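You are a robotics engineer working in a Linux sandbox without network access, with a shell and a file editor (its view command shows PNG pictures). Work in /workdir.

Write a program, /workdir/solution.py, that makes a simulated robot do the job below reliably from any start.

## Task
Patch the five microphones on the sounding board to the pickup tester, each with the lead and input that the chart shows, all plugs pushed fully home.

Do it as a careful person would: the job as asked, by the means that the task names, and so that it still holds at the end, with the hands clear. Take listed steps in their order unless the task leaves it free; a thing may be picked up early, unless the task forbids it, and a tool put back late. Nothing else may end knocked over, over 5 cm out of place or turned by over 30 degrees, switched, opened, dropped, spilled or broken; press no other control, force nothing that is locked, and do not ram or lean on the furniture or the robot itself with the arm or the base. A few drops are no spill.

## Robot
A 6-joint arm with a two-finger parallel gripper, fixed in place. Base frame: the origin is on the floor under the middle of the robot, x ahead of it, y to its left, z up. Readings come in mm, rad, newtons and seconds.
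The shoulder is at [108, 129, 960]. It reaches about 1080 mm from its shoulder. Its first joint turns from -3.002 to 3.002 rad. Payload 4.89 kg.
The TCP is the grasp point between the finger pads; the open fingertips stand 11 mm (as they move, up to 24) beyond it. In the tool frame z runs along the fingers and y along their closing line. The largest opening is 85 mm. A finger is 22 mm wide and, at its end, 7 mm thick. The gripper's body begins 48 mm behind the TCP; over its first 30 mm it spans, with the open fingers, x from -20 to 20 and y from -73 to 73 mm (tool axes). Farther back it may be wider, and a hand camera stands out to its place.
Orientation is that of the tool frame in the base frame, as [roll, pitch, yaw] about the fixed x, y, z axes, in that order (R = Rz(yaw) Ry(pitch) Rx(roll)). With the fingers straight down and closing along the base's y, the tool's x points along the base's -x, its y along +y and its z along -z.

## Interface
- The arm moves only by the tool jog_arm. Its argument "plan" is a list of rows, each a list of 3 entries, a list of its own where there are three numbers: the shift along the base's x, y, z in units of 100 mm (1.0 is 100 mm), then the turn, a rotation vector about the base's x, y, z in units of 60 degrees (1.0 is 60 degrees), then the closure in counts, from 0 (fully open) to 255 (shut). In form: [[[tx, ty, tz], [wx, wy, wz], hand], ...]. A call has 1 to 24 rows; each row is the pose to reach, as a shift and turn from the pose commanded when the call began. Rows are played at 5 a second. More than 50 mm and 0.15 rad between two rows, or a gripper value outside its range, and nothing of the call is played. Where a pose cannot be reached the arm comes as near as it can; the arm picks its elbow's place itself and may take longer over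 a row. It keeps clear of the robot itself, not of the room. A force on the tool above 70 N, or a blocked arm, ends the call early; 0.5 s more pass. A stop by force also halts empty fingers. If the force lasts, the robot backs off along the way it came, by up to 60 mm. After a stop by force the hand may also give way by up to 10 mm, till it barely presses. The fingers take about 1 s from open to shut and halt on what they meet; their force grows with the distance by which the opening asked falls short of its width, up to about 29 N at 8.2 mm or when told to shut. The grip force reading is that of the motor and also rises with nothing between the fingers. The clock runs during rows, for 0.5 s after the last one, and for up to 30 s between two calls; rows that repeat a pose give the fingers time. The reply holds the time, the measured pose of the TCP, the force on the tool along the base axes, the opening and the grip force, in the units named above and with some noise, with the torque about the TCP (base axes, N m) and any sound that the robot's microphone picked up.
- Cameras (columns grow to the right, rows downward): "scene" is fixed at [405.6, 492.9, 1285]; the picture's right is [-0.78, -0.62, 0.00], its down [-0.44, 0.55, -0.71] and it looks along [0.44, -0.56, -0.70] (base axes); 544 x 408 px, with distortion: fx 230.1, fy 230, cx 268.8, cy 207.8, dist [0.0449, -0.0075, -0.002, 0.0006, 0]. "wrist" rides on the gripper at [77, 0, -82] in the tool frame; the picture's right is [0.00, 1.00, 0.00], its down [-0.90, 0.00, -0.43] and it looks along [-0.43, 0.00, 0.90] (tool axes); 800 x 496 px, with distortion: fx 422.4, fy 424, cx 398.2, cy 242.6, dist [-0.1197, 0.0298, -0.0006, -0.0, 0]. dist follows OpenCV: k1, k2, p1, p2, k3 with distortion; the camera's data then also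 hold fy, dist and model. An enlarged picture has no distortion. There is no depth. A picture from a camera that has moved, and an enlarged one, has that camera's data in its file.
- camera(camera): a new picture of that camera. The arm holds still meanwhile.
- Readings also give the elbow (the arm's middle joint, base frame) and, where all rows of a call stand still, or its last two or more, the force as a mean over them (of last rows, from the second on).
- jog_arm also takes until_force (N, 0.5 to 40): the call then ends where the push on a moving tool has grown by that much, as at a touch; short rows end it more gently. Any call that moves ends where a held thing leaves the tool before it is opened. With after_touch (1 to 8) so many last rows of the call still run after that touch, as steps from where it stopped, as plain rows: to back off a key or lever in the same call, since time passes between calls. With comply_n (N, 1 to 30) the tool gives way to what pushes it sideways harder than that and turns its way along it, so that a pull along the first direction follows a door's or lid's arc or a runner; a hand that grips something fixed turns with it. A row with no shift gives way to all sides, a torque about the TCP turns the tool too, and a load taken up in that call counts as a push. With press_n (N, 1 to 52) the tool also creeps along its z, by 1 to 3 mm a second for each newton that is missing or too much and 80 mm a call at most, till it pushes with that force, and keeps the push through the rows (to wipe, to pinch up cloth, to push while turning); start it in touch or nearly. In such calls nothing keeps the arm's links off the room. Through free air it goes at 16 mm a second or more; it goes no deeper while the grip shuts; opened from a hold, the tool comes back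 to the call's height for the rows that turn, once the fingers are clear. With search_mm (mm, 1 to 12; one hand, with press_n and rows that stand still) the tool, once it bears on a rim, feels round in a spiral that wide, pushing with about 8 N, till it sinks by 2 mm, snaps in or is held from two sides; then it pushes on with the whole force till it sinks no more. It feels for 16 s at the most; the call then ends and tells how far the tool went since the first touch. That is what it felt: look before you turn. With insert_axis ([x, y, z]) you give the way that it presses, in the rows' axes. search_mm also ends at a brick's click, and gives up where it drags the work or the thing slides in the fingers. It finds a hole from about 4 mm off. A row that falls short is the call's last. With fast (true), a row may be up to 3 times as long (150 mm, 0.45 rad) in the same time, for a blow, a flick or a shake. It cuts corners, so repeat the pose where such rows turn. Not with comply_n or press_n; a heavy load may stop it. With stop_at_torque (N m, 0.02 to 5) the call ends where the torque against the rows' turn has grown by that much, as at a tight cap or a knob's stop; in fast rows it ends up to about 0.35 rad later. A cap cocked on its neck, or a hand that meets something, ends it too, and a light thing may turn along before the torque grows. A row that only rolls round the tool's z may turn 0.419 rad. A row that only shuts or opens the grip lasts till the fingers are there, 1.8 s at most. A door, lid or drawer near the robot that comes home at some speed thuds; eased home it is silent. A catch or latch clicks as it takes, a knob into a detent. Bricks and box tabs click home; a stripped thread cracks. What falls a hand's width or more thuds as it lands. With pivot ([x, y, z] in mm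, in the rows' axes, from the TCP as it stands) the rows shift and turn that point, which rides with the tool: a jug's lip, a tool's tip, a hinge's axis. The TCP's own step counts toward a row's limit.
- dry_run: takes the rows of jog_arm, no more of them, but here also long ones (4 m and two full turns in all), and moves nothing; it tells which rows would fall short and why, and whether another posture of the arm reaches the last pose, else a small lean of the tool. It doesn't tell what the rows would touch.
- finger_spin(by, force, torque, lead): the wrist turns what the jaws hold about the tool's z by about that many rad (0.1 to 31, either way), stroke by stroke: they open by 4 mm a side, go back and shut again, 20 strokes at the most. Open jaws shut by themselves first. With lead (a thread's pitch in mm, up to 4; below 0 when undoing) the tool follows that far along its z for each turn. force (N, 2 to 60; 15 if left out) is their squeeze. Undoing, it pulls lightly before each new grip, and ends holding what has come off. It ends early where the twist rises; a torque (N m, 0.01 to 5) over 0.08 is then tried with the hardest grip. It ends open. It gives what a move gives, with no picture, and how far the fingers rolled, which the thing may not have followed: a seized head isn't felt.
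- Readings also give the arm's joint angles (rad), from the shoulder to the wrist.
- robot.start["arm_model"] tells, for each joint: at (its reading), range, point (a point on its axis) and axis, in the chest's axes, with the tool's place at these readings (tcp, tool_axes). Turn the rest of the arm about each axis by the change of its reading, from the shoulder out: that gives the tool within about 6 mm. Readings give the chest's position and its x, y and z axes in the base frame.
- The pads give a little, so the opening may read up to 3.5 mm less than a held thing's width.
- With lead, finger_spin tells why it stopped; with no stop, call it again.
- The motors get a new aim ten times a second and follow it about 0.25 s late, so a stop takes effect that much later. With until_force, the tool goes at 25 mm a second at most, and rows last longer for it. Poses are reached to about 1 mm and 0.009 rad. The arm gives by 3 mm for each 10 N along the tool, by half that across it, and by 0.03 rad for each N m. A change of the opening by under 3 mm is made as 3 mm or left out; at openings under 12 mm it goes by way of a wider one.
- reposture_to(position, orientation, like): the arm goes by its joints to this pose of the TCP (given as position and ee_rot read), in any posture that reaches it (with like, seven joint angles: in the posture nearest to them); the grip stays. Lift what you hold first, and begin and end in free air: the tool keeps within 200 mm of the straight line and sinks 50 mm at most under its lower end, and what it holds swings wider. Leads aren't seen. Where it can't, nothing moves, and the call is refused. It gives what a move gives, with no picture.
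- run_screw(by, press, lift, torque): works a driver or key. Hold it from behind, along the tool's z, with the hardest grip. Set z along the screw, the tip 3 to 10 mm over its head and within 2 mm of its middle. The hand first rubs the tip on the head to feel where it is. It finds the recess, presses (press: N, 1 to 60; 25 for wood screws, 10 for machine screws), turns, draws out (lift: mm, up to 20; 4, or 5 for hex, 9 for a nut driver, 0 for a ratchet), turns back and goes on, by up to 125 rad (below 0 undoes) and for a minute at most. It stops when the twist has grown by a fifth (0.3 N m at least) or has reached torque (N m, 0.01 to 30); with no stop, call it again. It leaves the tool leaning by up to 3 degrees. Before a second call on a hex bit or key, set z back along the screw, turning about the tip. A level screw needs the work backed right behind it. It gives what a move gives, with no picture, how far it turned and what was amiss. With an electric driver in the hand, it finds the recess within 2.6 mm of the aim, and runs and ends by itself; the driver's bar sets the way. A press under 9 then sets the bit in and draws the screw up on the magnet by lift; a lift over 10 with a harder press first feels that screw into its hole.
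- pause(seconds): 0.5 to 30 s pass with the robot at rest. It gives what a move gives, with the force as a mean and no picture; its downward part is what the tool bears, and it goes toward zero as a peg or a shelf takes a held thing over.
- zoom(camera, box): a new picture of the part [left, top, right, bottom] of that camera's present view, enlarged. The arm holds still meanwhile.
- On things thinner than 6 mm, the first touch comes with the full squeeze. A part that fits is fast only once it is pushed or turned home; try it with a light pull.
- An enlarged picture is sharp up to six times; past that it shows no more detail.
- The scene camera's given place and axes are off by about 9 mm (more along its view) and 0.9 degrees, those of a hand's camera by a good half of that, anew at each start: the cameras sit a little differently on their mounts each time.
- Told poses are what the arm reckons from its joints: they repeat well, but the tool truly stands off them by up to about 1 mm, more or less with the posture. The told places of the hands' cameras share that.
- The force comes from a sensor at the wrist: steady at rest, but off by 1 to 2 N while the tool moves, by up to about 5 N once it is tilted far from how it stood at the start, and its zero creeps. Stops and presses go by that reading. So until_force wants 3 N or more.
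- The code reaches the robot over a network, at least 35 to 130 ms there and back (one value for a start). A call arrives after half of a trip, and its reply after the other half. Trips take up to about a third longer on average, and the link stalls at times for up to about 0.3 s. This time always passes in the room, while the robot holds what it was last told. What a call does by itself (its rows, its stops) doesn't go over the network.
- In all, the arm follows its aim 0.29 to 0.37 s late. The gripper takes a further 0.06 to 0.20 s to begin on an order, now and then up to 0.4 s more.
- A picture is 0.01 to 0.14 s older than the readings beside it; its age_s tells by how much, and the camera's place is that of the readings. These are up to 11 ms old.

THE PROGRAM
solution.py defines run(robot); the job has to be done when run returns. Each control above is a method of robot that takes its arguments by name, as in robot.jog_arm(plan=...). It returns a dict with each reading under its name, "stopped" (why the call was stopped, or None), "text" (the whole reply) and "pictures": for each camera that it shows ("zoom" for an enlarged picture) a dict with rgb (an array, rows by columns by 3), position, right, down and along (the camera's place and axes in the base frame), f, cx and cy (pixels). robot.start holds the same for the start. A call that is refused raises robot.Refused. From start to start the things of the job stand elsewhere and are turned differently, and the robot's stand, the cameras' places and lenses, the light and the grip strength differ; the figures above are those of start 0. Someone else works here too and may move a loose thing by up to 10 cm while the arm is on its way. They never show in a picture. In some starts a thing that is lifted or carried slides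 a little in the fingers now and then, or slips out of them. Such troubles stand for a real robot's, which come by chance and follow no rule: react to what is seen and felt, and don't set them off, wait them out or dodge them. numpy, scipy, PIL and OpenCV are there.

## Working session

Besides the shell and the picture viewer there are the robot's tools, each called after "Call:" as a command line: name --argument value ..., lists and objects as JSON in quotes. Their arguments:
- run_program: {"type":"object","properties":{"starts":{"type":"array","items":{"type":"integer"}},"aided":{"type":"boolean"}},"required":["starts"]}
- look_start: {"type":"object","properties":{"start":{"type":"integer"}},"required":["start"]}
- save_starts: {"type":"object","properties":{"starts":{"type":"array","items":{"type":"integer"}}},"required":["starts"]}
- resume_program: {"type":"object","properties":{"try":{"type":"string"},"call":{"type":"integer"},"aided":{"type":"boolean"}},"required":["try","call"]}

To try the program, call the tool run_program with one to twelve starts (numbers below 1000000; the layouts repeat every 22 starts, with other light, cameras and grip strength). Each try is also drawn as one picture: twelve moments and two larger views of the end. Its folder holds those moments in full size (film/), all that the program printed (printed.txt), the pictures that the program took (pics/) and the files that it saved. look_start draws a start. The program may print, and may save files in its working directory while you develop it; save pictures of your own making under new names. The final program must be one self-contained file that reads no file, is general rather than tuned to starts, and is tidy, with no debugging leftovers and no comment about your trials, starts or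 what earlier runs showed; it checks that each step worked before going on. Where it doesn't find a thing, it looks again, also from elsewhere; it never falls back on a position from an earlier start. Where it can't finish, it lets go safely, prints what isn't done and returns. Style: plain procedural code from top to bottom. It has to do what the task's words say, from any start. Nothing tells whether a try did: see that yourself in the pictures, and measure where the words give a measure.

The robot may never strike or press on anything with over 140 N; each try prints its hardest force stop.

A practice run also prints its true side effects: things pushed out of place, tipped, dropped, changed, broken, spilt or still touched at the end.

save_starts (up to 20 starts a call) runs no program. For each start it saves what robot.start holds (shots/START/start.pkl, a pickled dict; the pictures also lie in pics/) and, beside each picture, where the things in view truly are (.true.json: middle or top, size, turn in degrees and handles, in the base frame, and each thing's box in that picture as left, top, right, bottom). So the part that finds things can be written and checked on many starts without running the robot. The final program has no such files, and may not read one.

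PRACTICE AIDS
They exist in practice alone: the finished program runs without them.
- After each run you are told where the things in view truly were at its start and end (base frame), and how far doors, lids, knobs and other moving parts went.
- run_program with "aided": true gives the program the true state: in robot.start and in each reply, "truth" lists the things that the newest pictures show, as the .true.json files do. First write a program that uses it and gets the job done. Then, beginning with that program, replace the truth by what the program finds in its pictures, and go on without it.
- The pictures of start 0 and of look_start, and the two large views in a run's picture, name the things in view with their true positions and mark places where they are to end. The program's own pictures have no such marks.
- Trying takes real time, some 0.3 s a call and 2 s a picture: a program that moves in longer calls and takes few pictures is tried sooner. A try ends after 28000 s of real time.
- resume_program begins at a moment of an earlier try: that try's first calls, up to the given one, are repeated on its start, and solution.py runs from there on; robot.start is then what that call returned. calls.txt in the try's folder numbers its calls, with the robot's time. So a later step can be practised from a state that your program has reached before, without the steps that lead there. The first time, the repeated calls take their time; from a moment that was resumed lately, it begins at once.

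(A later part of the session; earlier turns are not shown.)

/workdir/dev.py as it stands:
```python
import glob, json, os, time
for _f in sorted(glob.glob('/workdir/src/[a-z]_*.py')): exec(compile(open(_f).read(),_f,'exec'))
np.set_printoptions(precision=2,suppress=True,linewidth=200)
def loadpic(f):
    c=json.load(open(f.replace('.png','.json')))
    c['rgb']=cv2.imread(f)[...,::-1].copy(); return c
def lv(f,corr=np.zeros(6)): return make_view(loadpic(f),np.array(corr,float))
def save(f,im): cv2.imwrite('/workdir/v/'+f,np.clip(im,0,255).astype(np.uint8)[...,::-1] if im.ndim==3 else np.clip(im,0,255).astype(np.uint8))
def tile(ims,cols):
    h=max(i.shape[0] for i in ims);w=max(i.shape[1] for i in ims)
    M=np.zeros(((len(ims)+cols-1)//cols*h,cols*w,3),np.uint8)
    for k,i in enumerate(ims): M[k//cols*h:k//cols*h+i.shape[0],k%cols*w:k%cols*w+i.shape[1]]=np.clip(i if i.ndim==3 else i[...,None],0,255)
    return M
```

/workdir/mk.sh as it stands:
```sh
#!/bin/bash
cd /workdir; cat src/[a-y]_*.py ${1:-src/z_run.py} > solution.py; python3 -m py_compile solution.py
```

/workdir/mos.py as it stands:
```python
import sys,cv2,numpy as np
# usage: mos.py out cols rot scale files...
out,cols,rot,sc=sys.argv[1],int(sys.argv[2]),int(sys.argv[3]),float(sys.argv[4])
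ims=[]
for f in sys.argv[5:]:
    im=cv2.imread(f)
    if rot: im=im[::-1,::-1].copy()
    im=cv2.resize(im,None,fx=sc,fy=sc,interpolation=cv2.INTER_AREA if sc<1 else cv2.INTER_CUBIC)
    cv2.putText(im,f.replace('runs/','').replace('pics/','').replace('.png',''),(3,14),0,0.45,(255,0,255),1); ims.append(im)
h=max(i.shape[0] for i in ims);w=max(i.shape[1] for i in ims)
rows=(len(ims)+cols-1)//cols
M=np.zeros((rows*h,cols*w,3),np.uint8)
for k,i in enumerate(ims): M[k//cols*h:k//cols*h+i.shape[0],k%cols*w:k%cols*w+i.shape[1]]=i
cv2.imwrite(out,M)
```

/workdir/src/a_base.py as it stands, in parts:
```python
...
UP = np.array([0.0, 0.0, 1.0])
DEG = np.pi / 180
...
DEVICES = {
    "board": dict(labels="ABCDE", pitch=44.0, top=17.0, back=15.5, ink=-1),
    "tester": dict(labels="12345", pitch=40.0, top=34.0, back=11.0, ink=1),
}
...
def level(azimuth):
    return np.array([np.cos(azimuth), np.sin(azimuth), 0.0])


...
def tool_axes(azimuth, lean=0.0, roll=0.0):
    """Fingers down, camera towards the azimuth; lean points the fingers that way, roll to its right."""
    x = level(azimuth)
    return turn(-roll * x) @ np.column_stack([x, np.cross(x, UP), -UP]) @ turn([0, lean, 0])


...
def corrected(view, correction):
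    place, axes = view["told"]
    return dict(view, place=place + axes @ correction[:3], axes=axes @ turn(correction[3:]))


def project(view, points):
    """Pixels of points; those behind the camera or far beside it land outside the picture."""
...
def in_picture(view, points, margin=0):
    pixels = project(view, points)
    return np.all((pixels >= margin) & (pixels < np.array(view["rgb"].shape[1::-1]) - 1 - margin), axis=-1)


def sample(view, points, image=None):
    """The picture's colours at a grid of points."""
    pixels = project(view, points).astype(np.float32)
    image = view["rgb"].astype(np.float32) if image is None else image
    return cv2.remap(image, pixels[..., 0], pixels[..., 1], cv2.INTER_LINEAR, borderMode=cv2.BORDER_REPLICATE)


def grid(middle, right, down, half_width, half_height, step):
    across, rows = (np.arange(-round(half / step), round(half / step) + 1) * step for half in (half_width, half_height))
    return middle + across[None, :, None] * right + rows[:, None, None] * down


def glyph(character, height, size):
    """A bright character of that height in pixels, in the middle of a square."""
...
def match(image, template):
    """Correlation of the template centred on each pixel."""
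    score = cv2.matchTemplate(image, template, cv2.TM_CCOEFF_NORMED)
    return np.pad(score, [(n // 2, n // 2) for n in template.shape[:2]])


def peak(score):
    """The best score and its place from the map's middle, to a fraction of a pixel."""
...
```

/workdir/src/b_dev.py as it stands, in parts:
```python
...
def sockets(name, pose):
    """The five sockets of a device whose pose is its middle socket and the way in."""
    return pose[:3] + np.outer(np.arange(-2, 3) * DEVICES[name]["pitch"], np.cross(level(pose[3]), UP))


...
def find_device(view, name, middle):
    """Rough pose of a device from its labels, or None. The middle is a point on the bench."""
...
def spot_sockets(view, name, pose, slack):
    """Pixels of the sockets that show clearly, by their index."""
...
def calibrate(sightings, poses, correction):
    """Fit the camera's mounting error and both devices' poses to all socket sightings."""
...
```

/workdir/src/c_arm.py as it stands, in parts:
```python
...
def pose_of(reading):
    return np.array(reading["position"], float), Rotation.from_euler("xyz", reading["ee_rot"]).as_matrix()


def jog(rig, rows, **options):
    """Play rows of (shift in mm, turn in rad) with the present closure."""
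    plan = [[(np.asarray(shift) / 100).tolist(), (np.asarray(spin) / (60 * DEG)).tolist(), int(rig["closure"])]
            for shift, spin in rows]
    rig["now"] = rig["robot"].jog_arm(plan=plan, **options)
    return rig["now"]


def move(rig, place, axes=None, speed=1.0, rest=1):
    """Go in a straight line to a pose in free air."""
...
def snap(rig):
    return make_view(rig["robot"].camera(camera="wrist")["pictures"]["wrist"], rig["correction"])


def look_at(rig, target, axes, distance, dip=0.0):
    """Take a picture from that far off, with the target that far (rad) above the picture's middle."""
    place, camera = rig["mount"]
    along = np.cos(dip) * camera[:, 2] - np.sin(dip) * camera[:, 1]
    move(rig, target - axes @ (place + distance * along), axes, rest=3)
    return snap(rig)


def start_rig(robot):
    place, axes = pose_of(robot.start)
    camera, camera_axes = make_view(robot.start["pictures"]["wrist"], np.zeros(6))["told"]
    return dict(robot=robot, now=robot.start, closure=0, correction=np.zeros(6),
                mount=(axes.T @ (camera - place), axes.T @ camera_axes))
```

Call:
run_program --starts '[0,2,8]'

```text
start 0: the program ran to its end; ended at 65 s after 41 calls; force stops 0; side effects: none; picture: runs/008_start0/film.png
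truly, at the start (base frame, mm): red patch lead middle [667.0, 339.0, 743.0]; red jack plug middle [500.0, 171.0, 747.0], turned -49.0 degrees; red jack plug middle [835.0, 505.0, 747.0], turned -49.0 degrees; white patch lead middle [699.0, 254.0, 743.0]; white jack plug middle [539.0, 80.0, 747.0], turned -47.0 degrees; white jack plug middle [860.0, 427.0, 747.0], turned -47.0 degrees; green patch lead middle [562.0, 383.0, 743.0]; green jack plug middle [388.0, 222.0, 747.0], turned -52.0 degrees; green jack plug middle [736.0, 542.0, 747.0], turned -51.0 degrees; yellow patch lead middle [744.0, 358.0, 743.0]; yellow jack plug middle [585.0, 183.0, 747.0], turned -47.0 degrees; yellow jack plug middle [905.0, 532.0, 747.0], turned -46.0 degrees; blue patch lead middle [633.0, 358.0, 743.0]; blue jack plug middle [461.0, 194.0, 747.0], turned -51.0 degrees; blue jack plug middle [805.0, 519.0, 747.0], turned -50.0 degrees
truly, at the end (base frame, mm): red patch lead middle [667.0, 339.0, 743.0]; red jack plug middle [500.0, 171.0, 747.0], turned -49.0 degrees; red jack plug middle [835.0, 505.0, 747.0], turned -49.0 degrees; white patch lead middle [699.0, 254.0, 743.0]; white jack plug middle [539.0, 80.0, 747.0], turned -47.0 degrees; white jack plug middle [860.0, 427.0, 747.0], turned -47.0 degrees; green patch lead middle [562.0, 383.0, 743.0]; green jack plug middle [388.0, 222.0, 747.0], turned -52.0 degrees; green jack plug middle [736.0, 542.0, 747.0], turned -51.0 degrees; yellow patch lead middle [744.0, 358.0, 743.0]; yellow jack plug middle [585.0, 183.0, 747.0], turned -47.0 degrees; yellow jack plug middle [905.0, 532.0, 747.0], turned -46.0 degrees; blue patch lead middle [633.0, 358.0, 743.0]; blue jack plug middle [461.0, 194.0, 747.0], turned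 -51.0 degrees; blue jack plug middle [805.0, 519.0, 747.0], turned -50.0 degrees; patch chart middle [387.0, 581.0, 873.0], turned 64.0 degrees
(array([ 76.99946406,  -1.37960733, -81.39919667]), array([[ 1.84265364e-03, -9.02320581e-01, -4.31061681e-01],
       [ 9.99997906e-01,  1.27900020e-03,  1.59740846e-03],
       [-8.90046549e-04, -4.31063722e-01,  9.02321049e-01]]))
{'board': array([456.23832942, 330.73258151, 786.        ,   2.35254968]), 'tester': array([643.25172364, 519.91038248, 786.        ,   2.35254968])}
tester -20 60 0 300 [711. 376. 910.] [-0.3 -0.  -0. ] [ 0.002  0.    -0.004] [0.07, 0.815, 0.0, 1.199, 1.464, 0.625, 0.923]
tester -30 60 0 200 [669. 428. 833.] [-0.1 -0.  -0.3] [0.002 0.001 0.004] [0.136, 0.819, 0.0, 1.532, 2.138, 0.536, 1.323]
board 0 65 0 200 [527. 261. 825.] [-0.2  0.5  0.2] [-0.003  0.001 -0.   ] [-0.045, 0.712, 0.0, 1.618, 1.326, 0.911, 0.375]
board 35 65 0 200 [554. 314. 825.] [-0.1 -0.4 -0. ] [ 0.003 -0.006 -0.002] [0.192, 0.983, 0.0, 1.059, 0.942, 1.234, 0.162]
board -35 65 0 200 [474. 233. 825.] [ 0.1 -0.1 -0.3] [ 0.008 -0.001  0.006] [-0.264, 0.447, 0.0, 2.231, 1.929, 0.604, 0.724]
board 180 0 0 190 [448. 337. 883.] [ 0.3  0.3 -0.7] [ 0.004 -0.001  0.   ] [0.45, 0.223, 0.0, 2.04, 2.267, 1.567, -1.902]
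board 180 -25 0 190 [478. 308. 878.] [ 0.4 -0.3  0.6] [ 0.003 -0.003  0.002] [0.197, 0.291, 0.0, 1.951, 1.995, 1.21, -2.204]
board 180 -25 0 350 [558. 227. 990.] [-0.6  0.  -0.2] [-0.003  0.002 -0.   ] [0.035, 0.264, 0.0, 1.649, 1.604, 1.257, -2.365]
board 180 -45 0 200 [505. 280. 866.] [0.1 0.3 0.5] [-0.    -0.002 -0.002] [0.044, 0.452, 0.0, 1.81, 1.674, 1.019, -2.477]
board 145 -25 0 200 [462. 293. 885.] [-0.2 -0.2  0. ] [-0.    -0.001 -0.001] [0.134, 0.143, 0.0, 2.204, 2.332, 1.134, -1.611]
board 205 -25 0 200 [492. 316. 885.] [ 0.3 -0.3 -0.5] [-0.005  0.001  0.001] [0.264, 0.389, 0.0, 1.758, 1.784, 1.328, -2.569]
board 180 -20 30 200 [513. 345. 875.] [0.  0.2 0.2] [ 0.002 -0.002  0.003] [0.361, 0.627, 0.0, 1.407, 1.428, 1.452, -1.937]
board 180 -20 -30 200 [440. 273. 874.] [0.4 0.4 0.3] [0.    0.008 0.004] [0.002, 0.091, 0.0, 2.447, 2.641, 0.96, -2.416]
tester 180 -25 0 200 [670. 492. 885.] [-0.7 -0.7 -0.6] [ 0.002 -0.007 -0.003] [0.382, 0.838, 0.0, 1.054, 1.721, 1.171, -2.004]
tester 150 -25 0 200 [652. 482. 885.] [0.6 0.7 0.1] [-0.005  0.005  0.002] [0.372, 0.696, 0.0, 1.368, 2.11, 1.14, -1.449]
tester 180 0 -15 200 [618. 505. 888.] [-0.4 -0.3  0.1] [0.005 0.002 0.002] [0.534, 0.621, 0.0, 1.511, 2.389, 1.503, -1.81]
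tester 180 -25 -30 200 [635. 457. 871.] [0.1 0.2 0. ] [ 0.    -0.002 -0.003] [0.286, 0.627, 0.0, 1.698, 2.576, 0.942, -2.101]

start 2: the program ran to its end; ended at 67 s after 41 calls; force stops 0; side effects: none; picture: runs/008_start2/film.png
truly, at the start (base frame, mm): red patch lead middle [639.0, 379.0, 743.0]; red jack plug middle [475.0, 209.0, 747.0], turned -48.0 degrees; red jack plug middle [804.0, 548.0, 747.0], turned -48.0 degrees; white patch lead middle [725.0, 344.0, 743.0]; white jack plug middle [560.0, 174.0, 747.0], turned -48.0 degrees; white jack plug middle [890.0, 513.0, 747.0], turned -48.0 degrees; green patch lead middle [638.0, 502.0, 743.0]; green jack plug middle [479.0, 330.0, 747.0], turned -44.0 degrees; green jack plug middle [792.0, 678.0, 747.0], turned -47.0 degrees; yellow patch lead middle [686.0, 366.0, 743.0]; yellow jack plug middle [529.0, 190.0, 747.0], turned -46.0 degrees; yellow jack plug middle [845.0, 542.0, 747.0], turned -46.0 degrees; blue patch lead middle [637.0, 531.0, 744.0]; blue jack plug middle [462.0, 384.0, 747.0], turned -36.0 degrees; blue jack plug middle [831.0, 661.0, 747.0], turned -48.0 degrees
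truly, at the end (base frame, mm): red patch lead middle [639.0, 379.0, 743.0]; red jack plug middle [475.0, 209.0, 747.0], turned -48.0 degrees; red jack plug middle [804.0, 548.0, 747.0], turned -48.0 degrees; white patch lead middle [725.0, 344.0, 743.0]; white jack plug middle [560.0, 174.0, 747.0], turned -48.0 degrees; white jack plug middle [890.0, 513.0, 747.0], turned -48.0 degrees; green patch lead middle [638.0, 502.0, 743.0]; green jack plug middle [479.0, 330.0, 747.0], turned -44.0 degrees; green jack plug middle [792.0, 678.0, 747.0], turned -47.0 degrees; yellow patch lead middle [686.0, 366.0, 743.0]; yellow jack plug middle [529.0, 190.0, 747.0], turned -46.0 degrees; yellow jack plug middle [845.0, 542.0, 747.0], turned -46.0 degrees; blue patch lead middle [637.0, 531.0, 744.0]; blue jack plug middle [462.0, 384.0, 747.0], turned -36.0 degrees; blue jack plug middle [831.0, 661.0, 747.0], turned -48.0 degrees; patch chart middle [454.0, 736.0, 873.0], turned 39.0 degrees
(array([ 77.60034196,   0.60213335, -81.1996574 ]), array([[-1.00565941e-03, -9.02013647e-01, -4.31706345e-01],
       [ 9.99998533e-01, -3.08500968e-04, -1.68490887e-03],
       [ 1.38662897e-03, -4.31707406e-01,  9.02012634e-01]]))
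{'board': array([458.10442929, 403.52464741, 786.        ,   2.34881305]), 'tester': array([651.26657016, 596.48656807, 786.        ,   2.34881305])}
tester -20 60 0 300 [717. 452. 910.] [-0.6 -0.8 -0. ] [-0.001  0.002 -0.002] [0.166, 0.878, 0.0, 1.112, 1.569, 0.579, 1.08]
tester -30 60 0 200 [675. 504. 833.] [0.5 0.5 0.2] [ 0.005 -0.005  0.002] [0.239, 0.904, 0.0, 1.419, 2.299, 0.52, 1.536]
board 0 65 0 200 [528. 333. 824.] [ 0.1  0.1 -0.1] [-0.006  0.002 -0.003] [0.068, 0.738, 0.0, 1.58, 1.37, 0.813, 0.466]
board 35 65 0 200 [556. 385. 824.] [-0.2  0.2 -0.4] [-0.003  0.    -0.001] [0.283, 1.065, 0.0, 0.904, 0.878, 1.154, 0.211]
board -35 65 0 200 [474. 306. 824.] [-0.  -0.2  0.4] [-0.001 -0.004  0.003] [-0.099, 0.483, 0.0, 2.251, 2.218, 0.51, 0.991]
board 180 0 0 190 [451. 411. 883.] [-0.3 -0.2 -0.3] [ 0.006 -0.    -0.004] [0.571, 0.332, 0.0, 1.892, 2.227, 1.566, -1.773]
board 180 -25 0 190 [480. 382. 878.] [0.2 0.1 0.2] [ 0.003 -0.005  0.001] [0.328, 0.374, 0.0, 1.85, 2.028, 1.18, -2.063]
board 180 -25 0 350 [560. 300. 990.] [-0.8  0.1 -0.2] [-0.004  0.001 -0.002] [0.161, 0.319, 0.0, 1.583, 1.637, 1.222, -2.234]
board 180 -45 0 200 [507. 354. 866.] [ 0.3  0.2 -0.4] [-0.002  0.002 -0.003] [0.169, 0.506, 0.0, 1.74, 1.726, 0.953, -2.347]
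board 145 -25 0 200 [465. 366. 885.] [-0.  -0.2  1.1] [ 0.004 -0.003  0.   ] [0.286, 0.234, 0.0, 2.112, 2.405, 1.134, -1.44]
board 205 -25 0 200 [494. 390. 885.] [ 0.1 -0.1 -0.7] [ 0.    -0.     0.004] [0.379, 0.473, 0.0, 1.639, 1.777, 1.285, -2.459]
board 180 -20 30 200 [515. 419. 874.] [-0.1  0.  -0. ] [-0.001  0.004  0.004] [0.456, 0.73, 0.0, 1.234, 1.36, 1.396, -1.857]
board 180 -20 -30 200 [443. 347. 875.] [ 0.4  0.5 -0.3] [-0.004  0.002 -0.002] [0.199, 0.199, 0.0, 2.367, 2.813, 1.0, -2.169]
tester 180 -25 0 200 [678. 569. 885.] [-0.5 -0.6  0. ] [ 0.003 -0.001 -0.003] [0.464, 0.986, 0.0, 0.78, 1.627, 1.154, -1.913]
tester 150 -25 0 200 [661. 560. 885.] [0.2 0.3 0.3] [ 0.     0.002 -0.001] [0.461, 0.812, 0.0, 1.171, 2.077, 1.143, -1.344]
tester 180 0 -15 200 [627. 583. 888.] [ 0.  -0.1 -0.2] [ 0.003  0.    -0.003] [0.621, 0.75, 0.0, 1.281, 2.292, 1.529, -1.721]
tester 180 -25 -30 200 [643. 535. 872.] [-0.2 -0.2  0.1] [-0.003 -0.001 -0.001] [0.394, 0.723, 0.0, 1.532, 2.578, 0.979, -1.972]

start 8: the program ran to its end; ended at 63 s after 41 calls; force stops 0; side effects: none; picture: runs/008_start8/film.png
truly, at the start (base frame, mm): red patch lead middle [697.0, 362.0, 743.0]; red jack plug middle [530.0, 194.0, 747.0], turned -49.0 degrees; red jack plug middle [865.0, 528.0, 747.0], turned -49.0 degrees; white patch lead middle [752.0, 314.0, 743.0]; white jack plug middle [591.0, 141.0, 747.0], turned -47.0 degrees; white jack plug middle [915.0, 485.0, 747.0], turned -47.0 degrees; green patch lead middle [603.0, 407.0, 743.0]; green jack plug middle [447.0, 229.0, 747.0], turned -46.0 degrees; green jack plug middle [760.0, 583.0, 747.0], turned -45.0 degrees; yellow patch lead middle [716.0, 337.0, 743.0]; yellow jack plug middle [550.0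, 169.0, 747.0], turned -49.0 degrees; yellow jack plug middle [884.0, 504.0, 747.0], turned -49.0 degrees; blue patch lead middle [664.0, 397.0, 743.0]; blue jack plug middle [505.0, 222.0, 747.0], turned -47.0 degrees; blue jack plug middle [824.0, 571.0, 747.0], turned -46.0 degrees; patch chart middle [456.0, 683.0, 873.0], turned 61.0 degrees
truly, at the end (base frame, mm): red patch lead middle [697.0, 362.0, 743.0]; red jack plug middle [530.0, 194.0, 747.0], turned -49.0 degrees; white patch lead middle [752.0, 314.0, 743.0]; white jack plug middle [591.0, 141.0, 747.0], turned -47.0 degrees; white jack plug middle [915.0, 485.0, 747.0], turned -47.0 degrees; green patch lead middle [603.0, 407.0, 743.0]; green jack plug middle [447.0, 229.0, 747.0], turned -46.0 degrees; green jack plug middle [760.0, 583.0, 747.0], turned -45.0 degrees; yellow patch lead middle [716.0, 337.0, 743.0]; yellow jack plug middle [550.0, 169.0, 747.0], turned -49.0 degrees; yellow jack plug middle [884.0, 504.0, 747.0], turned -49.0 degrees; blue patch lead middle [664.0, 397.0, 743.0]; blue jack plug middle [505.0, 222.0, 747.0], turned -47.0 degrees; blue jack plug middle [824.0, 571.0, 747.0], turned -46.0 degrees; patch chart middle [456.0, 683.0, 873.0], turned 61.0 degrees; piezo ring middle [890.0, 715.0, 747.0], turned 45.0 degrees
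(array([ 76.96243257,   0.9830738 , -81.34683484]), array([[-6.49436160e-04, -9.02154266e-01, -4.31413096e-01],
       [ 9.99998419e-01, -1.30010917e-03,  1.21337044e-03],
       [-1.65553144e-03, -4.31411626e-01,  9.02153683e-01]]))
{'board': array([494.2620387 , 372.83864283, 786.        ,   2.34999542]), 'tester': array([683.47735279, 562.73486316, 786.        ,   2.34999542])}
tester -20 60 0 300 [748. 418. 910.] [-0.1  0.   0.1] [-0.    -0.002  0.003] [0.119, 0.932, 0.0, 0.99, 1.435, 0.604, 0.997]
tester -30 60 0 200 [706. 470. 833.] [ 0.8 -0.1  0.3] [ 0.002  0.001 -0.003] [0.185, 0.918, 0.0, 1.351, 2.149, 0.525, 1.433]
board 0 65 0 200 [563. 302. 825.] [-0.1  0.4 -0.5] [-0.004 -0.001  0.004] [0.019, 0.789, 0.0, 1.471, 1.286, 0.86, 0.419]
board 35 65 0 200 [591. 354. 825.] [-0.8 -0.4  0.1] [ 0.    -0.002 -0.002] [0.232, 1.119, 0.0, 0.789, 0.81, 1.197, 0.185]
board -35 65 0 200 [510. 275. 825.] [ 0.4  0.5 -0.2] [0.001 0.001 0.002] [-0.155, 0.511, 0.0, 2.149, 2.056, 0.536, 0.895]
board 180 0 0 190 [488. 381. 883.] [-0.3  0.   0. ] [ 0.003 -0.003  0.003] [0.49, 0.344, 0.0, 1.874, 2.222, 1.569, -1.861]
board 180 -25 0 190 [517. 351. 878.] [0.8 0.1 0.5] [-0.006 -0.001 -0.003] [0.26, 0.407, 0.0, 1.789, 1.972, 1.201, -2.128]
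board 180 -25 0 350 [598. 270. 990.] [-1.1  0.2 -0.5] [ 0.004 -0.002 -0.002] [0.101, 0.374, 0.0, 1.506, 1.599, 1.23, -2.295]
board 180 -45 0 200 [544. 324. 866.] [0.8 0.2 0.1] [-0.006  0.001  0.002] [0.113, 0.553, 0.0, 1.648, 1.648, 0.988, -2.409]
board 145 -25 0 200 [502. 335. 885.] [-0.1 -0.3 -0. ] [ 0.006 -0.004  0.003] [0.206, 0.264, 0.0, 2.063, 2.347, 1.129, -1.534]
board 205 -25 0 200 [531. 361. 885.] [-0.   0.4 -0. ] [-0.002 -0.001 -0.002] [0.316, 0.503, 0.0, 1.585, 1.738, 1.307, -2.517]
board 180 -20 30 200 [552. 388. 874.] [-0.3 -0.5 -0.1] [-0.003  0.002  0.004] [0.396, 0.761, 0.0, 1.178, 1.33, 1.431, -1.906]
board 180 -20 -30 200 [480. 317. 875.] [ 0.2  0.3 -0.1] [-0.    -0.004 -0.005] [0.108, 0.218, 0.0, 2.318, 2.733, 0.977, -2.272]
tester 180 -25 0 200 [712. 536. 885.] [-0.3 -0.  -0.3] [0.005 0.003 0.004] [0.412, 1.023, 0.0, 0.705, 1.56, 1.161, -1.977]
tester 150 -25 0 200 [694. 526. 885.] [ 0.2 -0.2  0.2] [ 0.004  0.006 -0.   ] [0.4, 0.829, 0.0, 1.133, 2.025, 1.133, -1.412]
tester 180 0 -15 200 [660. 549. 889.] [-0.2  0.1  0.2] [-0.002 -0.008 -0.006] [0.56, 0.75, 0.0, 1.281, 2.292, 1.522, -1.778]
tester 180 -25 -30 200 [676. 501. 872.] [0.4 0.  0.3] [-0.003  0.002  0.004] [0.332, 0.737, 0.0, 1.491, 2.501, 0.956, -2.053]
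```

```bash
cd /workdir; cat > t1.py <<'EOF'
from dev import *
import sys
def cal2(S,poses,corr,free):
    def errors(x):
        res=[x[:3]/8.,x[3:6]/0.02,[(x[8]-x[12])/3]]
        res.append([x[14+i]/(1 if i in free else 1e-6) for i in range(5)])
        for v,n,f in S:
            p=x[6:10] if n=='board' else x[10:14]
            P=sockets(n,p)[list(f)]; P=p[:3]+(P-p[:3])*(1+x[15 if n=='board' else 16])
            v=corrected(v,x[:6]); v=dict(v,focal=v['focal']*(1+x[14]),dist=v['dist']+[x[17],0,0,0,0])
            res.append(((project(v,P)-np.array(list(f.values())))*np.linalg.norm(P-v['place'],axis=1,keepdims=True)/422/0.3).ravel())
        return np.concatenate(res)
    r=least_squares(errors,np.r_[corr,poses['board'],poses['tester'],0,0,0,0,0],loss='soft_l1',x_scale='jac'); x=r.x
    print(free,x[:3],x[3:6]/DEG,x[6:10],x[10:14],x[14:]*100,0.3*np.sqrt(np.mean(r.fun[12:]**2)))
for d in sys.argv[1:]:
    fs=sorted(glob.glob(d+'/pics/*wrist.png'))[1:]
    V=[lv(f) for f in fs]
    poses={n:find_device(V[0],n,np.array([590,460,740.])) for n in DEVICES}
    corr=np.zeros(6)
    for slack in (14,3,3):
        S=[]
        for i in range(1,len(V)):
            for n in DEVICES:
                f=spot_sockets(corrected(V[i],corr),n,poses[n],slack)
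                if len(f)>2: S.append((V[i],n,f))
        poses,corr,rms=calibrate(S,poses,corr)
    print([len(s[2]) for s in S],poses,corr[:3],corr[3:]/DEG,rms)
    for fr in ([],[0],[1,2],[0,1,2,3]): cal2(S,poses,corr,fr)
    for v,n,f in S[:12]:
        v=corrected(v,corr); P=sockets(n,poses[n])[list(f)]
        e=(project(v,P)-np.array(list(f.values())))*np.linalg.norm(P-v['place'],axis=1,keepdims=True)/422
        if d.endswith('2'): print(n,list(f),e.T.ravel())
EOF
python3 t1.py runs/008_start{0,2,8}
```

```text
[5, 5, 5, 5, 5, 4, 5, 5, 5, 4, 5, 5, 3, 5, 5, 5, 4, 5, 5, 5, 5] {'board': array([457.14, 334.16, 785.8 ,   2.36]), 'tester': array([648.04, 525.08, 785.99,   2.36])} [ 1.91  1.75 -4.79] [0.34 0.49 0.01] 0.14005437987796684
[] [ 1.91  1.76 -4.81] [0.35 0.49 0.  ] [457.14 334.17 785.79   2.36] [648.05 525.06 786.01   2.36] [-0.  0. -0. -0. -0.] 0.1400612912067108
[0] [ 1.82  1.66 -4.06] [0.32 0.52 0.  ] [457.14 334.17 785.79   2.36] [648.13 524.98 786.15   2.36] [-0.33  0.   -0.   -0.   -0.  ] 0.13097353321852953
[1, 2] [ 1.85  1.79 -5.34] [ 0.34  0.51 -0.  ] [457.1  334.22 785.73   2.36] [648.16 524.85 786.31   2.36] [-0.    0.35  0.06 -0.   -0.  ] 0.131405512705389
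[0, 1, 2, 3] [ 1.81  1.69 -4.56] [0.32 0.52 0.  ] [457.11 334.2  785.75   2.36] [648.17 524.85 786.31   2.36] [-0.23  0.2  -0.03 -0.03 -0.  ] 0.12730282333213308
[5, 5, 5, 5, 5, 3, 5, 5, 5, 4, 5, 5, 3, 5, 5, 5, 4, 5, 5, 5, 5] {'board': array([456.96, 406.51, 785.84,   2.36]), 'tester': array([648.  , 597.39, 785.99,   2.36])} [-1.46 -3.89  7.22] [ 0.16  0.19 -0.24] 0.1493348332820365
[] [-1.45 -3.89  7.22] [ 0.16  0.19 -0.25] [456.96 406.51 785.83   2.36] [648.   597.38 786.01   2.36] [ 0. -0. -0.  0. -0.] 0.1493342750327416
[0] [-1.43 -3.88  7.12] [ 0.16  0.19 -0.25] [456.96 406.51 785.83   2.36] [647.99 597.39 786.     2.36] [ 0.05 -0.   -0.   -0.   -0.  ] 0.14934884129862172
[1, 2] [-1.43 -3.89  7.34] [ 0.16  0.19 -0.25] [456.97 406.5  785.84   2.36] [647.97 597.43 785.95   2.36] [-0.   -0.08 -0.03 -0.   -0.  ] 0.148919511239387
[0, 1, 2, 3] [-1.43 -3.89  7.28] [ 0.16  0.19 -0.24] [456.97 406.51 785.84   2.36] [647.97 597.42 785.95   2.36] [ 0.04 -0.08 -0.03 -0.03  0.  ] 0.14893135820309084
tester [0, 1, 2, 3, 4] [-0.06 -0.07  0.01 -0.08 -0.18 -0.18 -0.22 -0.24 -0.29 -0.15]
tester [0, 1, 2, 3, 4] [0.22 0.2  0.22 0.13 0.04 0.26 0.26 0.26 0.3  0.34]
board [0, 1, 2, 3, 4] [-0.28 -0.13 -0.02 -0.05 -0.16 -0.09 -0.09 -0.09 -0.01 -0.02]
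board [0, 1, 2, 3, 4] [-0.29 -0.1  -0.    0.06 -0.    0.19  0.3   0.28  0.33  0.34]
board [0, 1, 2, 3, 4] [ 0.08  0.06  0.08 -0.01 -0.13 -0.27 -0.25 -0.25 -0.18 -0.09]
tester [0, 1, 2] [-0.05 -0.37 -0.3  -0.07  0.08 -0.23]
board [0, 1, 2, 3, 4] [-0.15 -0.1  -0.12 -0.12 -0.13 -0.    0.02  0.05  0.05  0.04]
board [0, 1, 2, 3, 4] [ 0.07  0.   -0.02 -0.04 -0.01  0.08  0.05  0.02 -0.03 -0.07]
board [0, 1, 2, 3, 4] [0.34 0.41 0.27 0.3  0.31 0.17 0.18 0.16 0.17 0.12]
tester [0, 1, 2, 3] [ 0.14  0.06  0.12  0.05  0.03  0.   -0.1  -0.03]
board [0, 1, 2, 3, 4] [ 0.15  0.09  0.06  0.07  0.08 -0.06 -0.1  -0.15 -0.22 -0.33]
board [0, 1, 2, 3, 4] [-0.09 -0.06 -0.04  0.04  0.08  0.21  0.15  0.1   0.01  0.  ]
[5, 5, 5, 5, 5, 4, 5, 5, 5, 5, 5, 5, 4, 5, 5, 5, 5, 5, 5, 5, 5] {'board': array([492.28, 372.03, 785.82,   2.36]), 'tester': array([683.35, 562.74, 786.04,   2.36])} [ 1.07 -2.42 -2.59] [-0.16 -0.21 -0.13] 0.13341396721131712
[] [ 1.07 -2.42 -2.6 ] [-0.16 -0.21 -0.13] [492.28 372.03 785.81   2.36] [683.36 562.72 786.06   2.36] [ 0.  0. -0.  0.  0.] 0.13340552375001785
[0] [ 1.08 -2.41 -2.68] [-0.16 -0.22 -0.13] [492.28 372.03 785.82   2.36] [683.35 562.73 786.04   2.36] [ 0.04  0.   -0.    0.    0.  ] 0.13343870058152643
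[1, 2] [ 1.08 -2.41 -2.52] [-0.16 -0.22 -0.13] [492.27 372.04 785.8    2.36] [683.34 562.71 786.05   2.36] [-0.   -0.02 -0.16  0.   -0.  ] 0.12987643988258424
[0, 1, 2, 3] [ 1.07 -2.39 -2.05] [-0.15 -0.21 -0.14] [492.28 372.03 785.82   2.36] [683.34 562.72 786.06   2.36] [-0.24 -0.04 -0.17  0.14  0.  ] 0.12639291350742413
```

```bash
cd /workdir; cat > exp/e1.py <<'EOF'
def brief(r,tag=''):
    extra=[l for l in r['text'].split('\n') if not l.startswith(('time','position','ee_rot','ft_force','torque','width','gripper_force','joint','elbow','chest'))]
    print(tag,r['time'],r['position'],r['ft_force'],r['torque'],r['width'],r['gripper_force'],r['stopped'],extra)
def run(robot):
    rig=start_rig(robot); rig['correction']=np.r_[1.07,-2.42,-2.59,np.array([-0.16,-0.21,-0.13])*DEG]
    poses={'board':np.array([492.28,372.03,785.9,135*DEG]),'tester':np.array([683.35,562.74,786.0,135*DEG])}
    O=np.zeros(3)
    az=224*DEG; c=np.array([447,229,747.])-11.5*level(az)
    move(rig,np.array([480,260,1000.]),tool_axes(180*DEG))
    move(rig,c+150*UP,tool_axes(az),rest=3); snap(rig)
    rig['closure']=171
    move(rig,c+60*UP,tool_axes(az),rest=3); snap(rig); brief(rig['now'])
    move(rig,c+25*UP,tool_axes(az),rest=2); brief(rig['now'])
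    brief(jog(rig,[(-UP*k,O) for k in range(1,15)],until_force=4),'touch')
    p,R=pose_of(rig['now'])
    brief(jog(rig,[(UP*2,O)]*2),'up'); snap(rig)
    rig['closure']=255
    brief(jog(rig,[(O,O)]*4),'close'); snap(rig)
    z0=rig['now']['position'][2]-747
    move(rig,c+(z0+45)*UP,tool_axes(az),rest=3); brief(rig['now'],'lift'); snap(rig)
    robot.zoom(camera='wrist',box=[240,150,560,450])
    s=sockets('board',poses['board'])[2]; w=level(135*DEG)
    move(rig,s-w*75+(z0+10)*UP,tool_axes(135*DEG),speed=0.6); brief(rig['now'],'pre')
    move(rig,s-w*58+z0*UP,tool_axes(135*DEG),rest=3); brief(rig['now'],'pre'); snap(rig)
    robot.zoom(camera='wrist',box=[240,150,560,450])
    robot.camera(camera='scene')
    for k in range(16):
        brief(jog(rig,[(w*3,O)]*3),'in %d'%k)
        print('    ',np.round([(np.array(rig['now']['position'])-s)@w+48,(np.array(rig['now']['position'])-s)@level(45*DEG),rig['now']['position'][2]-z0-s[2]],1),np.round(np.array(rig['now']['ft_force'])@w,1))
        if np.array(rig['now']['ft_force'])@w<-28: break
    snap(rig)
    rig['closure']=171
    brief(jog(rig,[(O,O)]*3),'open')
    brief(jog(rig,[(UP*30,O),(UP*60,O),(UP*60,O)]),'up')
    look_at(rig,s-w*60,tool_axes(135*DEG,25*DEG),250)
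    look_at(rig,np.array([590,380,740.]),tool_axes(135*DEG,30*DEG),480,5*DEG)
EOF
./mk.sh exp/e1.py
```

```text
(no output)
```

Call:
run_program --starts '[8]'

```text
start 8: the program ran to its end; ended at 50 s after 42 calls; force stops 0; side effects: none; picture: runs/009_start8/film.png
truly, at the start (base frame, mm): red patch lead middle [697.0, 362.0, 743.0]; red jack plug middle [530.0, 194.0, 747.0], turned -49.0 degrees; red jack plug middle [865.0, 528.0, 747.0], turned -49.0 degrees; white patch lead middle [752.0, 314.0, 743.0]; white jack plug middle [591.0, 141.0, 747.0], turned -47.0 degrees; white jack plug middle [915.0, 485.0, 747.0], turned -47.0 degrees; green patch lead middle [603.0, 407.0, 743.0]; green jack plug middle [447.0, 229.0, 747.0], turned -46.0 degrees; green jack plug middle [760.0, 583.0, 747.0], turned -45.0 degrees; yellow patch lead middle [716.0, 337.0, 743.0]; yellow jack plug middle [550.0, 169.0, 747.0], turned -49.0 degrees; yellow jack plug middle [884.0, 504.0, 747.0], turned -49.0 degrees; blue patch lead middle [664.0, 397.0, 743.0]; blue jack plug middle [505.0, 222.0, 747.0], turned -47.0 degrees; blue jack plug middle [824.0, 571.0, 747.0], turned -46.0 degrees; patch chart middle [456.0, 683.0, 873.0], turned 61.0 degrees
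truly, at the end (base frame, mm): red patch lead middle [697.0, 362.0, 743.0]; red jack plug middle [530.0, 194.0, 747.0], turned -49.0 degrees; red jack plug middle [865.0, 528.0, 747.0], turned -49.0 degrees; white patch lead middle [752.0, 314.0, 743.0]; white jack plug middle [591.0, 141.0, 747.0], turned -47.0 degrees; white jack plug middle [915.0, 485.0, 747.0], turned -47.0 degrees; green patch lead middle [655.0, 416.0, 754.0]; green jack plug middle [497.0, 366.0, 786.0], turned 39.0 degrees; green jack plug middle [765.0, 612.0, 747.0], turned -33.0 degrees; yellow patch lead middle [716.0, 337.0, 743.0]; yellow jack plug middle [550.0, 169.0, 747.0], turned -49.0 degrees; yellow jack plug middle [884.0, 504.0, 747.0], turned -49.0 degrees; blue patch lead middle [664.0, 397.0, 743.0]; blue jack plug middle [505.0, 222.0, 747.0], turned -47.0 degrees; blue jack plug middle [824.0, 571.0, 747.0], turned -47.0 degrees
[0.05, 0.04, 0.21]']
     [-8.1 -0.4  0.2] 0.0
in 1 24.1 [529.6, 334.3, 804.8] [0.1, -0.3, -0.1] [0.05, 0.01, 0.02] 13.6 37.7 None ['mean force: [0.0, -0.16, -0.14]']
     [-5.1 -0.3  0.2] -0.3
in 2 25.4 [527.6, 336.3, 804.6] [0.5, -0.4, -0.4] [0.08, 0.08, 0.01] 13.6 37.4 None ['mean force: [0.35, -0.26, -0.18]']
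     [-2.2 -0.3  0. ] -0.6
in 3 26.7 [525.1, 338.4, 804.8] [0.6, -0.3, 0.1] [0.06, 0.08, 0.01] 13.6 37.2 None ['mean force: [0.53, -0.28, 0.17]']
     [ 1.  -0.6  0.2] -0.6
in 4 28.0 [522.8, 340.1, 804.4] [-1.4, -3.2, -0.2] [-0.02, 0.06, 0.16] 13.6 37.4 None ['mean force: [-0.65, -3.07, -0.05]']
     [ 3.8 -1.  -0.2] -1.3
in 5 29.3 [521.0, 342.2, 804.2] [-1.3, -4.3, 0.9] [0.02, 0.13, 0.18] 13.6 38.4 None ['mean force: [-1.56, -4.25, 0.74]']
     [ 6.6 -0.8 -0.4] -2.1
in 6 30.6 [519.3, 343.8, 804.3] [-0.4, -5.9, 1.0] [0.0, 0.09, 0.18] 13.6 37.7 None ['mean force: [-0.18, -5.6, 1.08]']
     [ 8.9 -0.9 -0.3] -3.9
in 7 31.9 [517.5, 345.6, 804.3] [2.2, -7.7, 0.6] [-0.01, 0.08, 0.18] 13.6 37.8 None ['mean force: [2.17, -7.11, 0.56]']
     [11.5 -0.9 -0.3] -7.0
in 8 33.2 [514.7, 348.2, 804.3] [0.0, -5.4, 0.6] [0.02, 0.13, 0.18] 13.6 38.1 None ['mean force: [-0.23, -5.41, 0.64]']
     [15.3 -1.  -0.3] -3.8
in 9 34.5 [513.4, 349.6, 804.3] [1.0, -6.8, 0.5] [0.03, 0.04, 0.17] 13.6 37.5 None ['mean force: [1.4, -6.31, 0.61]']
     [17.2 -0.9 -0.3] -5.5
in 10 35.8 [512.4, 350.4, 804.6] [4.8, -10.5, 0.7] [-0.09, -0.06, 0.17] 13.6 37.8 None ['mean force: [4.38, -10.25, 0.72]']
     [18.5 -1.1  0. ] -10.8
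in 11 37.1 [511.5, 351.2, 804.7] [8.4, -13.6, 0.3] [-0.18, -0.14, 0.16] 13.6 37.5 None ['mean force: [7.85, -12.99, 0.33]']
     [19.7 -1.1  0.1] -15.6
in 12 38.4 [508.0, 354.8, 804.5] [4.1, -9.5, 0.8] [-0.09, 0.03, 0.16] 13.6 38.3 None ['mean force: [3.65, -9.89, 0.36]']
     [24.7 -1.1 -0.1] -9.6
in 13 39.7 [505.7, 357.0, 804.3] [3.8, -9.4, 0.5] [-0.06, -0.07, 0.14] 13.6 37.4 None ['mean force: [4.04, -9.45, 0.53]']
     [27.9 -1.1 -0.3] -9.3
in 14 41.0 [504.4, 358.4, 804.7] [6.2, -11.6, 0.1] [-0.09, -0.07, 0.14] 13.6 38.4 None ['mean force: [5.98, -11.51, 0.26]', 'heard: snap']
     [29.8 -1.1  0.1] -12.6
in 15 42.2 [504.3, 358.5, 804.8] [12.5, -17.8, -0.2] [-0.17, -0.09, 0.12] 13.6 37.9 None ['mean force: [12.14, -17.76, -0.26]']
     [29.9 -1.1  0.2] -21.4
open 44.5 [504.4, 358.3, 804.8] [0.2, -0.5, 0.0] [0.08, 0.02, 0.0] 28.4 0.0 None ['mean force: [0.33, -0.75, 0.01]']
up 45.8 [500.2, 363.8, 864.5] [-0.1, -0.3, -0.1] [0.05, -0.02, -0.01] 28.4 0.1 None []
```

```bash
cd /workdir; head -9 runs/009_start8/printed.txt; ls runs/009_start8/pics/*.png | tail -n +3; python3 mos.py v/a.png 3 0 0.75 $(ls runs/009_start8/pics/*.png | tail -n +3| grep -v scene)
```

```text
 5.8 [454.8, 237.1, 807.5] [0.0, 0.1, 0.4] [-0.01, 0.0, -0.01] 27.5 0.1 None ['mean force: [0.34, 0.16, -0.22]']
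 7.2 [455.1, 237.2, 771.6] [0.2, -0.4, 0.4] [0.07, 0.03, 0.01] 27.5 0.1 None ['mean force: [0.58, -0.09, -0.22]']
touch 9.8 [455.3, 237.2, 763.6] [0.4, -0.1, 0.1] [0.04, 0.07, -0.01] 27.5 0.0 stopped in row 10: the force on the tool changed by as much as was asked; the commanded pose now lies on the row's line, as far along as the tool got ["stopped in row 10: the force on the tool changed by as much as was asked; the commanded pose now lies on the row's line, as far along as the tool got"]
up 10.9 [455.2, 237.2, 765.6] [0.1, -0.2, 0.2] [0.05, -0.01, -0.01] 27.5 0.1 None []
close 12.9 [455.2, 237.2, 765.7] [0.2, -0.1, 0.2] [0.02, -0.01, -0.02] 13.6 37.5 None ['mean force: [0.15, -0.19, 0.3]']
lift 14.7 [455.4, 236.6, 810.5] [-0.2, -0.2, -0.3] [0.06, -0.03, -0.01] 13.6 38.1 None ['mean force: [-0.41, -0.24, 0.0]']
pre 19.7 [544.9, 319.6, 814.6] [-0.3, -0.7, 0.1] [0.11, -0.04, -0.01] 13.6 37.7 None []
pre 21.3 [533.8, 330.3, 804.6] [-0.1, -0.4, 0.4] [0.07, -0.01, 0.02] 13.6 37.5 None ['mean force: [0.05, -0.13, 0.2]']
in 0 22.8 [531.7, 332.1, 804.8] [0.1, 0.1, 0.2] [0.03, 0.0, 0.01] 13.6 37.8 None ['mean force: [0.05, 0.04, 0.21]']
runs/009_start8/pics/003_wrist.png
runs/009_start8/pics/006_wrist.png
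runs/009_start8/pics/011_wrist.png
runs/009_start8/pics/013_wrist.png
runs/009_start8/pics/015_wrist.png
runs/009_start8/pics/016_zoom.png
runs/009_start8/pics/020_wrist.png
runs/009_start8/pics/021_zoom.png
runs/009_start8/pics/022_scene.png
runs/009_start8/pics/043_wrist.png
runs/009_start8/pics/048_wrist.png
runs/009_start8/pics/050_wrist.png
```

View /workdir/v/a.png

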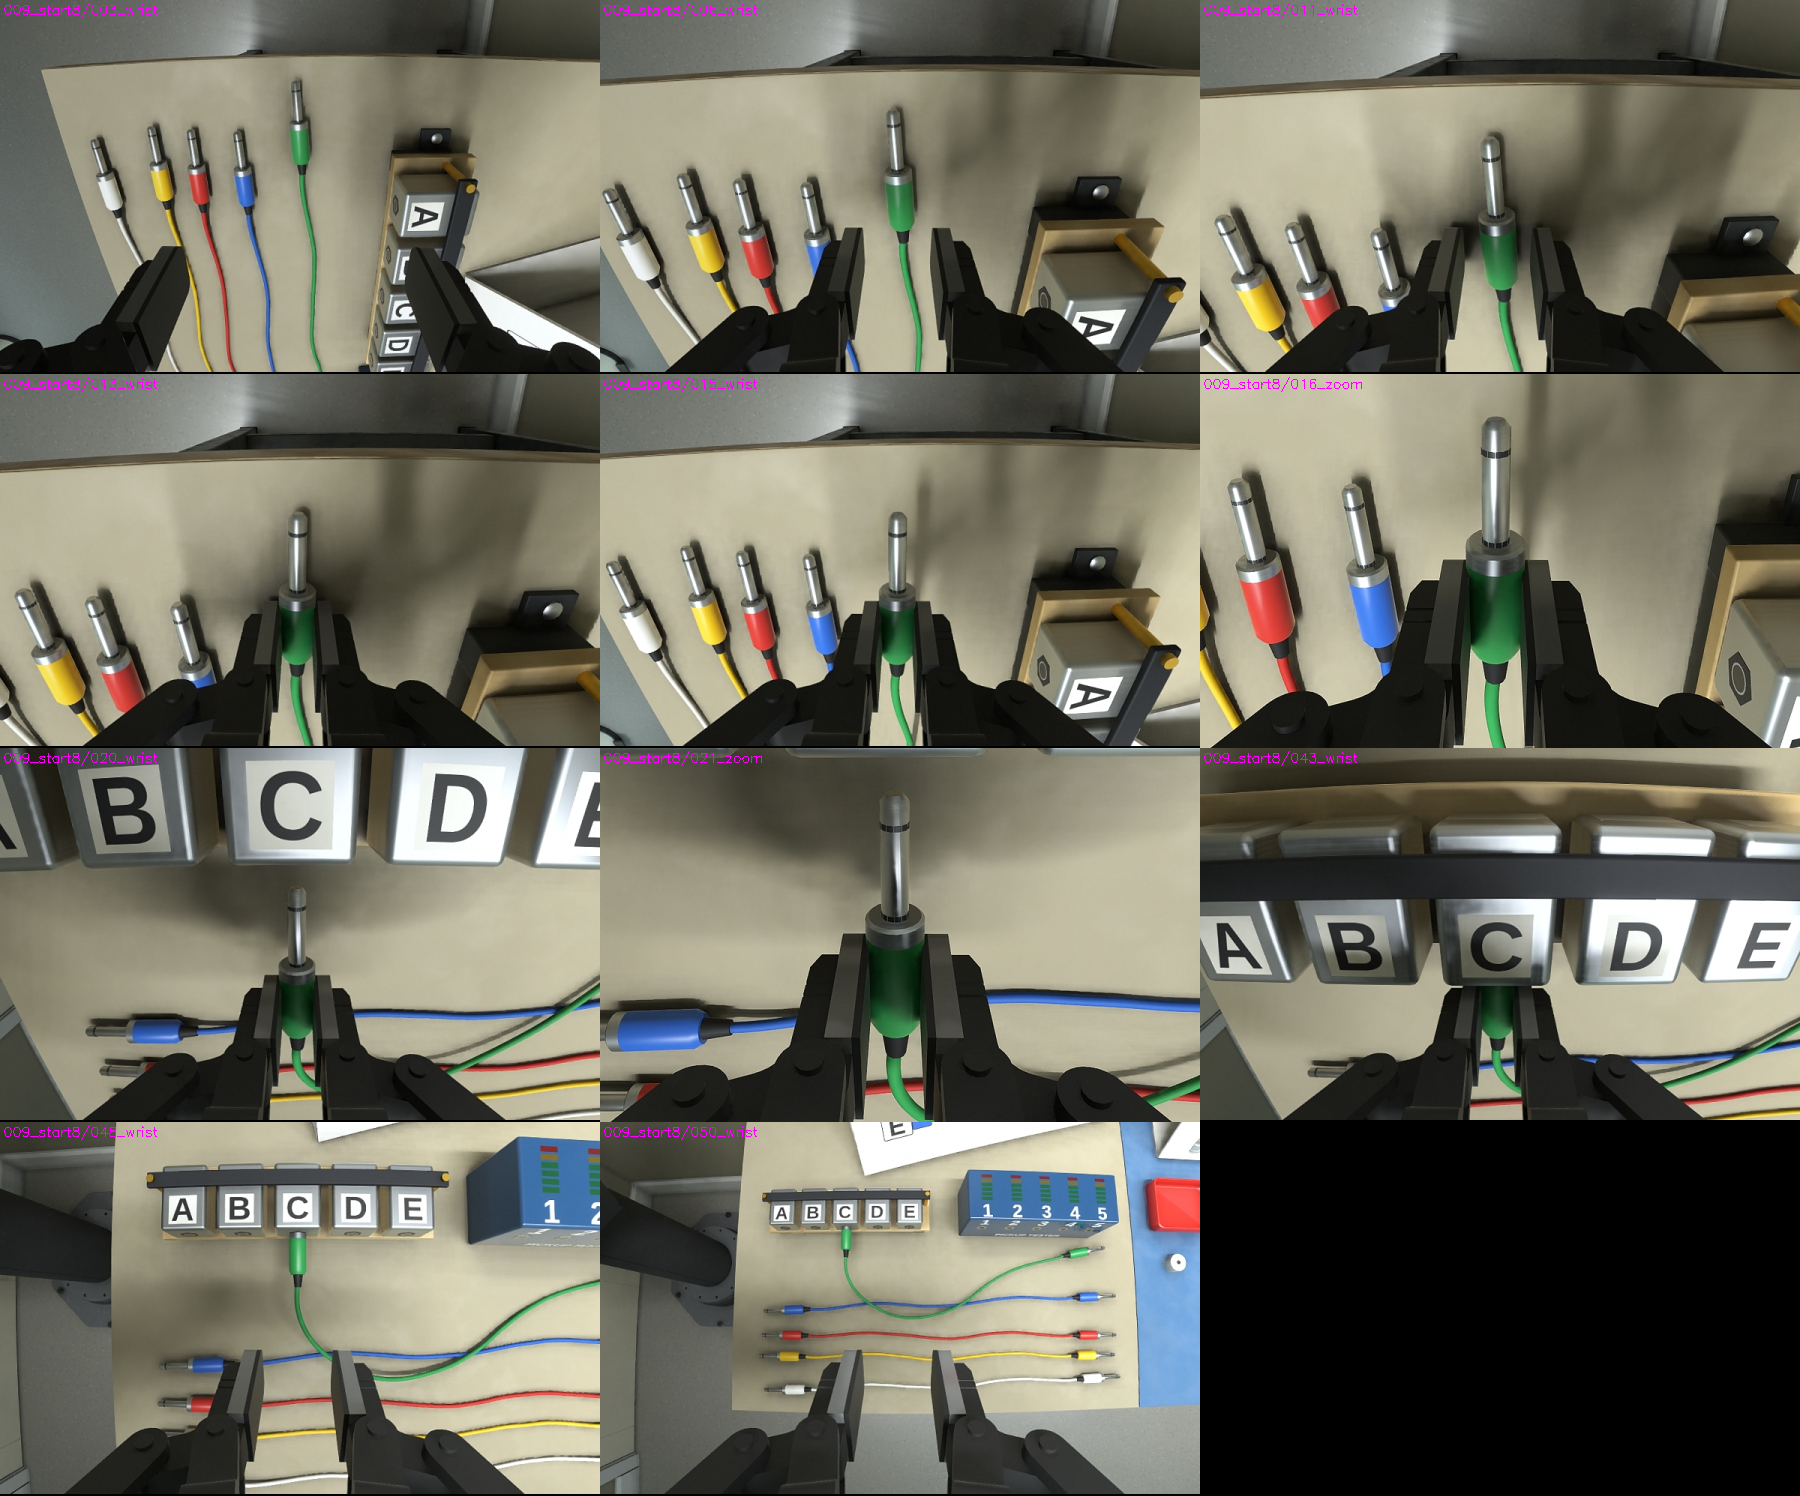

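```bash
cd /workdir; cat > t2.py <<'EOF'
from dev import *
corr=np.r_[1.07,-2.42,-2.59,np.array([-0.16,-0.21,-0.13])*DEG]
d='runs/009_start8/pics/'
B=np.array([492.28,372.03,785.9,135*DEG]); w=level(B[3]); u=np.cross(w,UP)
for n in ('020_wrist','043_wrist','048_wrist','050_wrist'):
    v=lv(d+n+'.png',corr)
    out=[]
    for s,ch in zip(sockets('board',B),'ABCDE'):
        P=grid(s+17*UP+15.5*w,u,-w,14,14,0.25)
        if not in_picture(v,P[15:-15,15:-15]).all(): continue
        sc,sh=peak(match(-sample(v,P).min(2),glyph(ch,68,81))); out.append((ch,round(sc,2),sh*0.25))
    print(n,out)
ims=[]
az=224*DEG; c=np.array([447,229,747.]);a=level(az)
for n in ('006_wrist','011_wrist','013_wrist'):
    v=lv(d+n+'.png',corr)
    for h in (0,7): ims.append(sample(v,grid(c+h*UP,a,np.cross(a,UP),50,12,0.125)))
v=lv(d+'021_zoom.png',corr)
for h in (0,3.2,7): ims.append(sample(v,grid(B[:3]-w*(10+36.5)+h*UP,w,u,50,12,0.125)))
v=lv(d+'048_wrist.png',corr)
for h in (0,3.2,7): ims.append(sample(v,grid(B[:3]-w*(6.5)+h*UP,w,u,50,12,0.125)))
for im in ims:
    im[96,::4]=255; 
    for k in range(0,801,80): im[:12,k]=255
save('a.png',tile(ims,2))
EOF
python3 t2.py
```

```text
020_wrist [('B', np.float32(0.91), array([ 0.3 , -0.48])), ('C', np.float32(0.93), array([-0.04, -0.5 ])), ('D', np.float32(0.94), array([-0.83, -0.45]))]
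043_wrist [('B', np.float32(0.76), array([ 0.31, -0.79])), ('C', np.float32(0.76), array([-0.06, -0.78])), ('D', np.float32(0.89), array([-0.83, -0.69]))]
048_wrist [('A', np.float32(0.91), array([ 0.3 , -0.76])), ('B', np.float32(0.94), array([ 0.14, -0.48])), ('C', np.float32(0.95), array([ 0.16, -0.51])), ('D', np.float32(0.94), array([-0.24, -0.42])), ('E', np.float32(0.95), array([-0.3 , -0.32]))]
050_wrist [('A', np.float32(0.9), array([ 0.52, -0.95])), ('B', np.float32(0.92), array([ 0.37, -0.64])), ('C', np.float32(0.92), array([ 0.45, -0.65])), ('D', np.float32(0.93), array([ 0.03, -0.58])), ('E', np.float32(0.92), array([ 0.02, -0.56]))]
```

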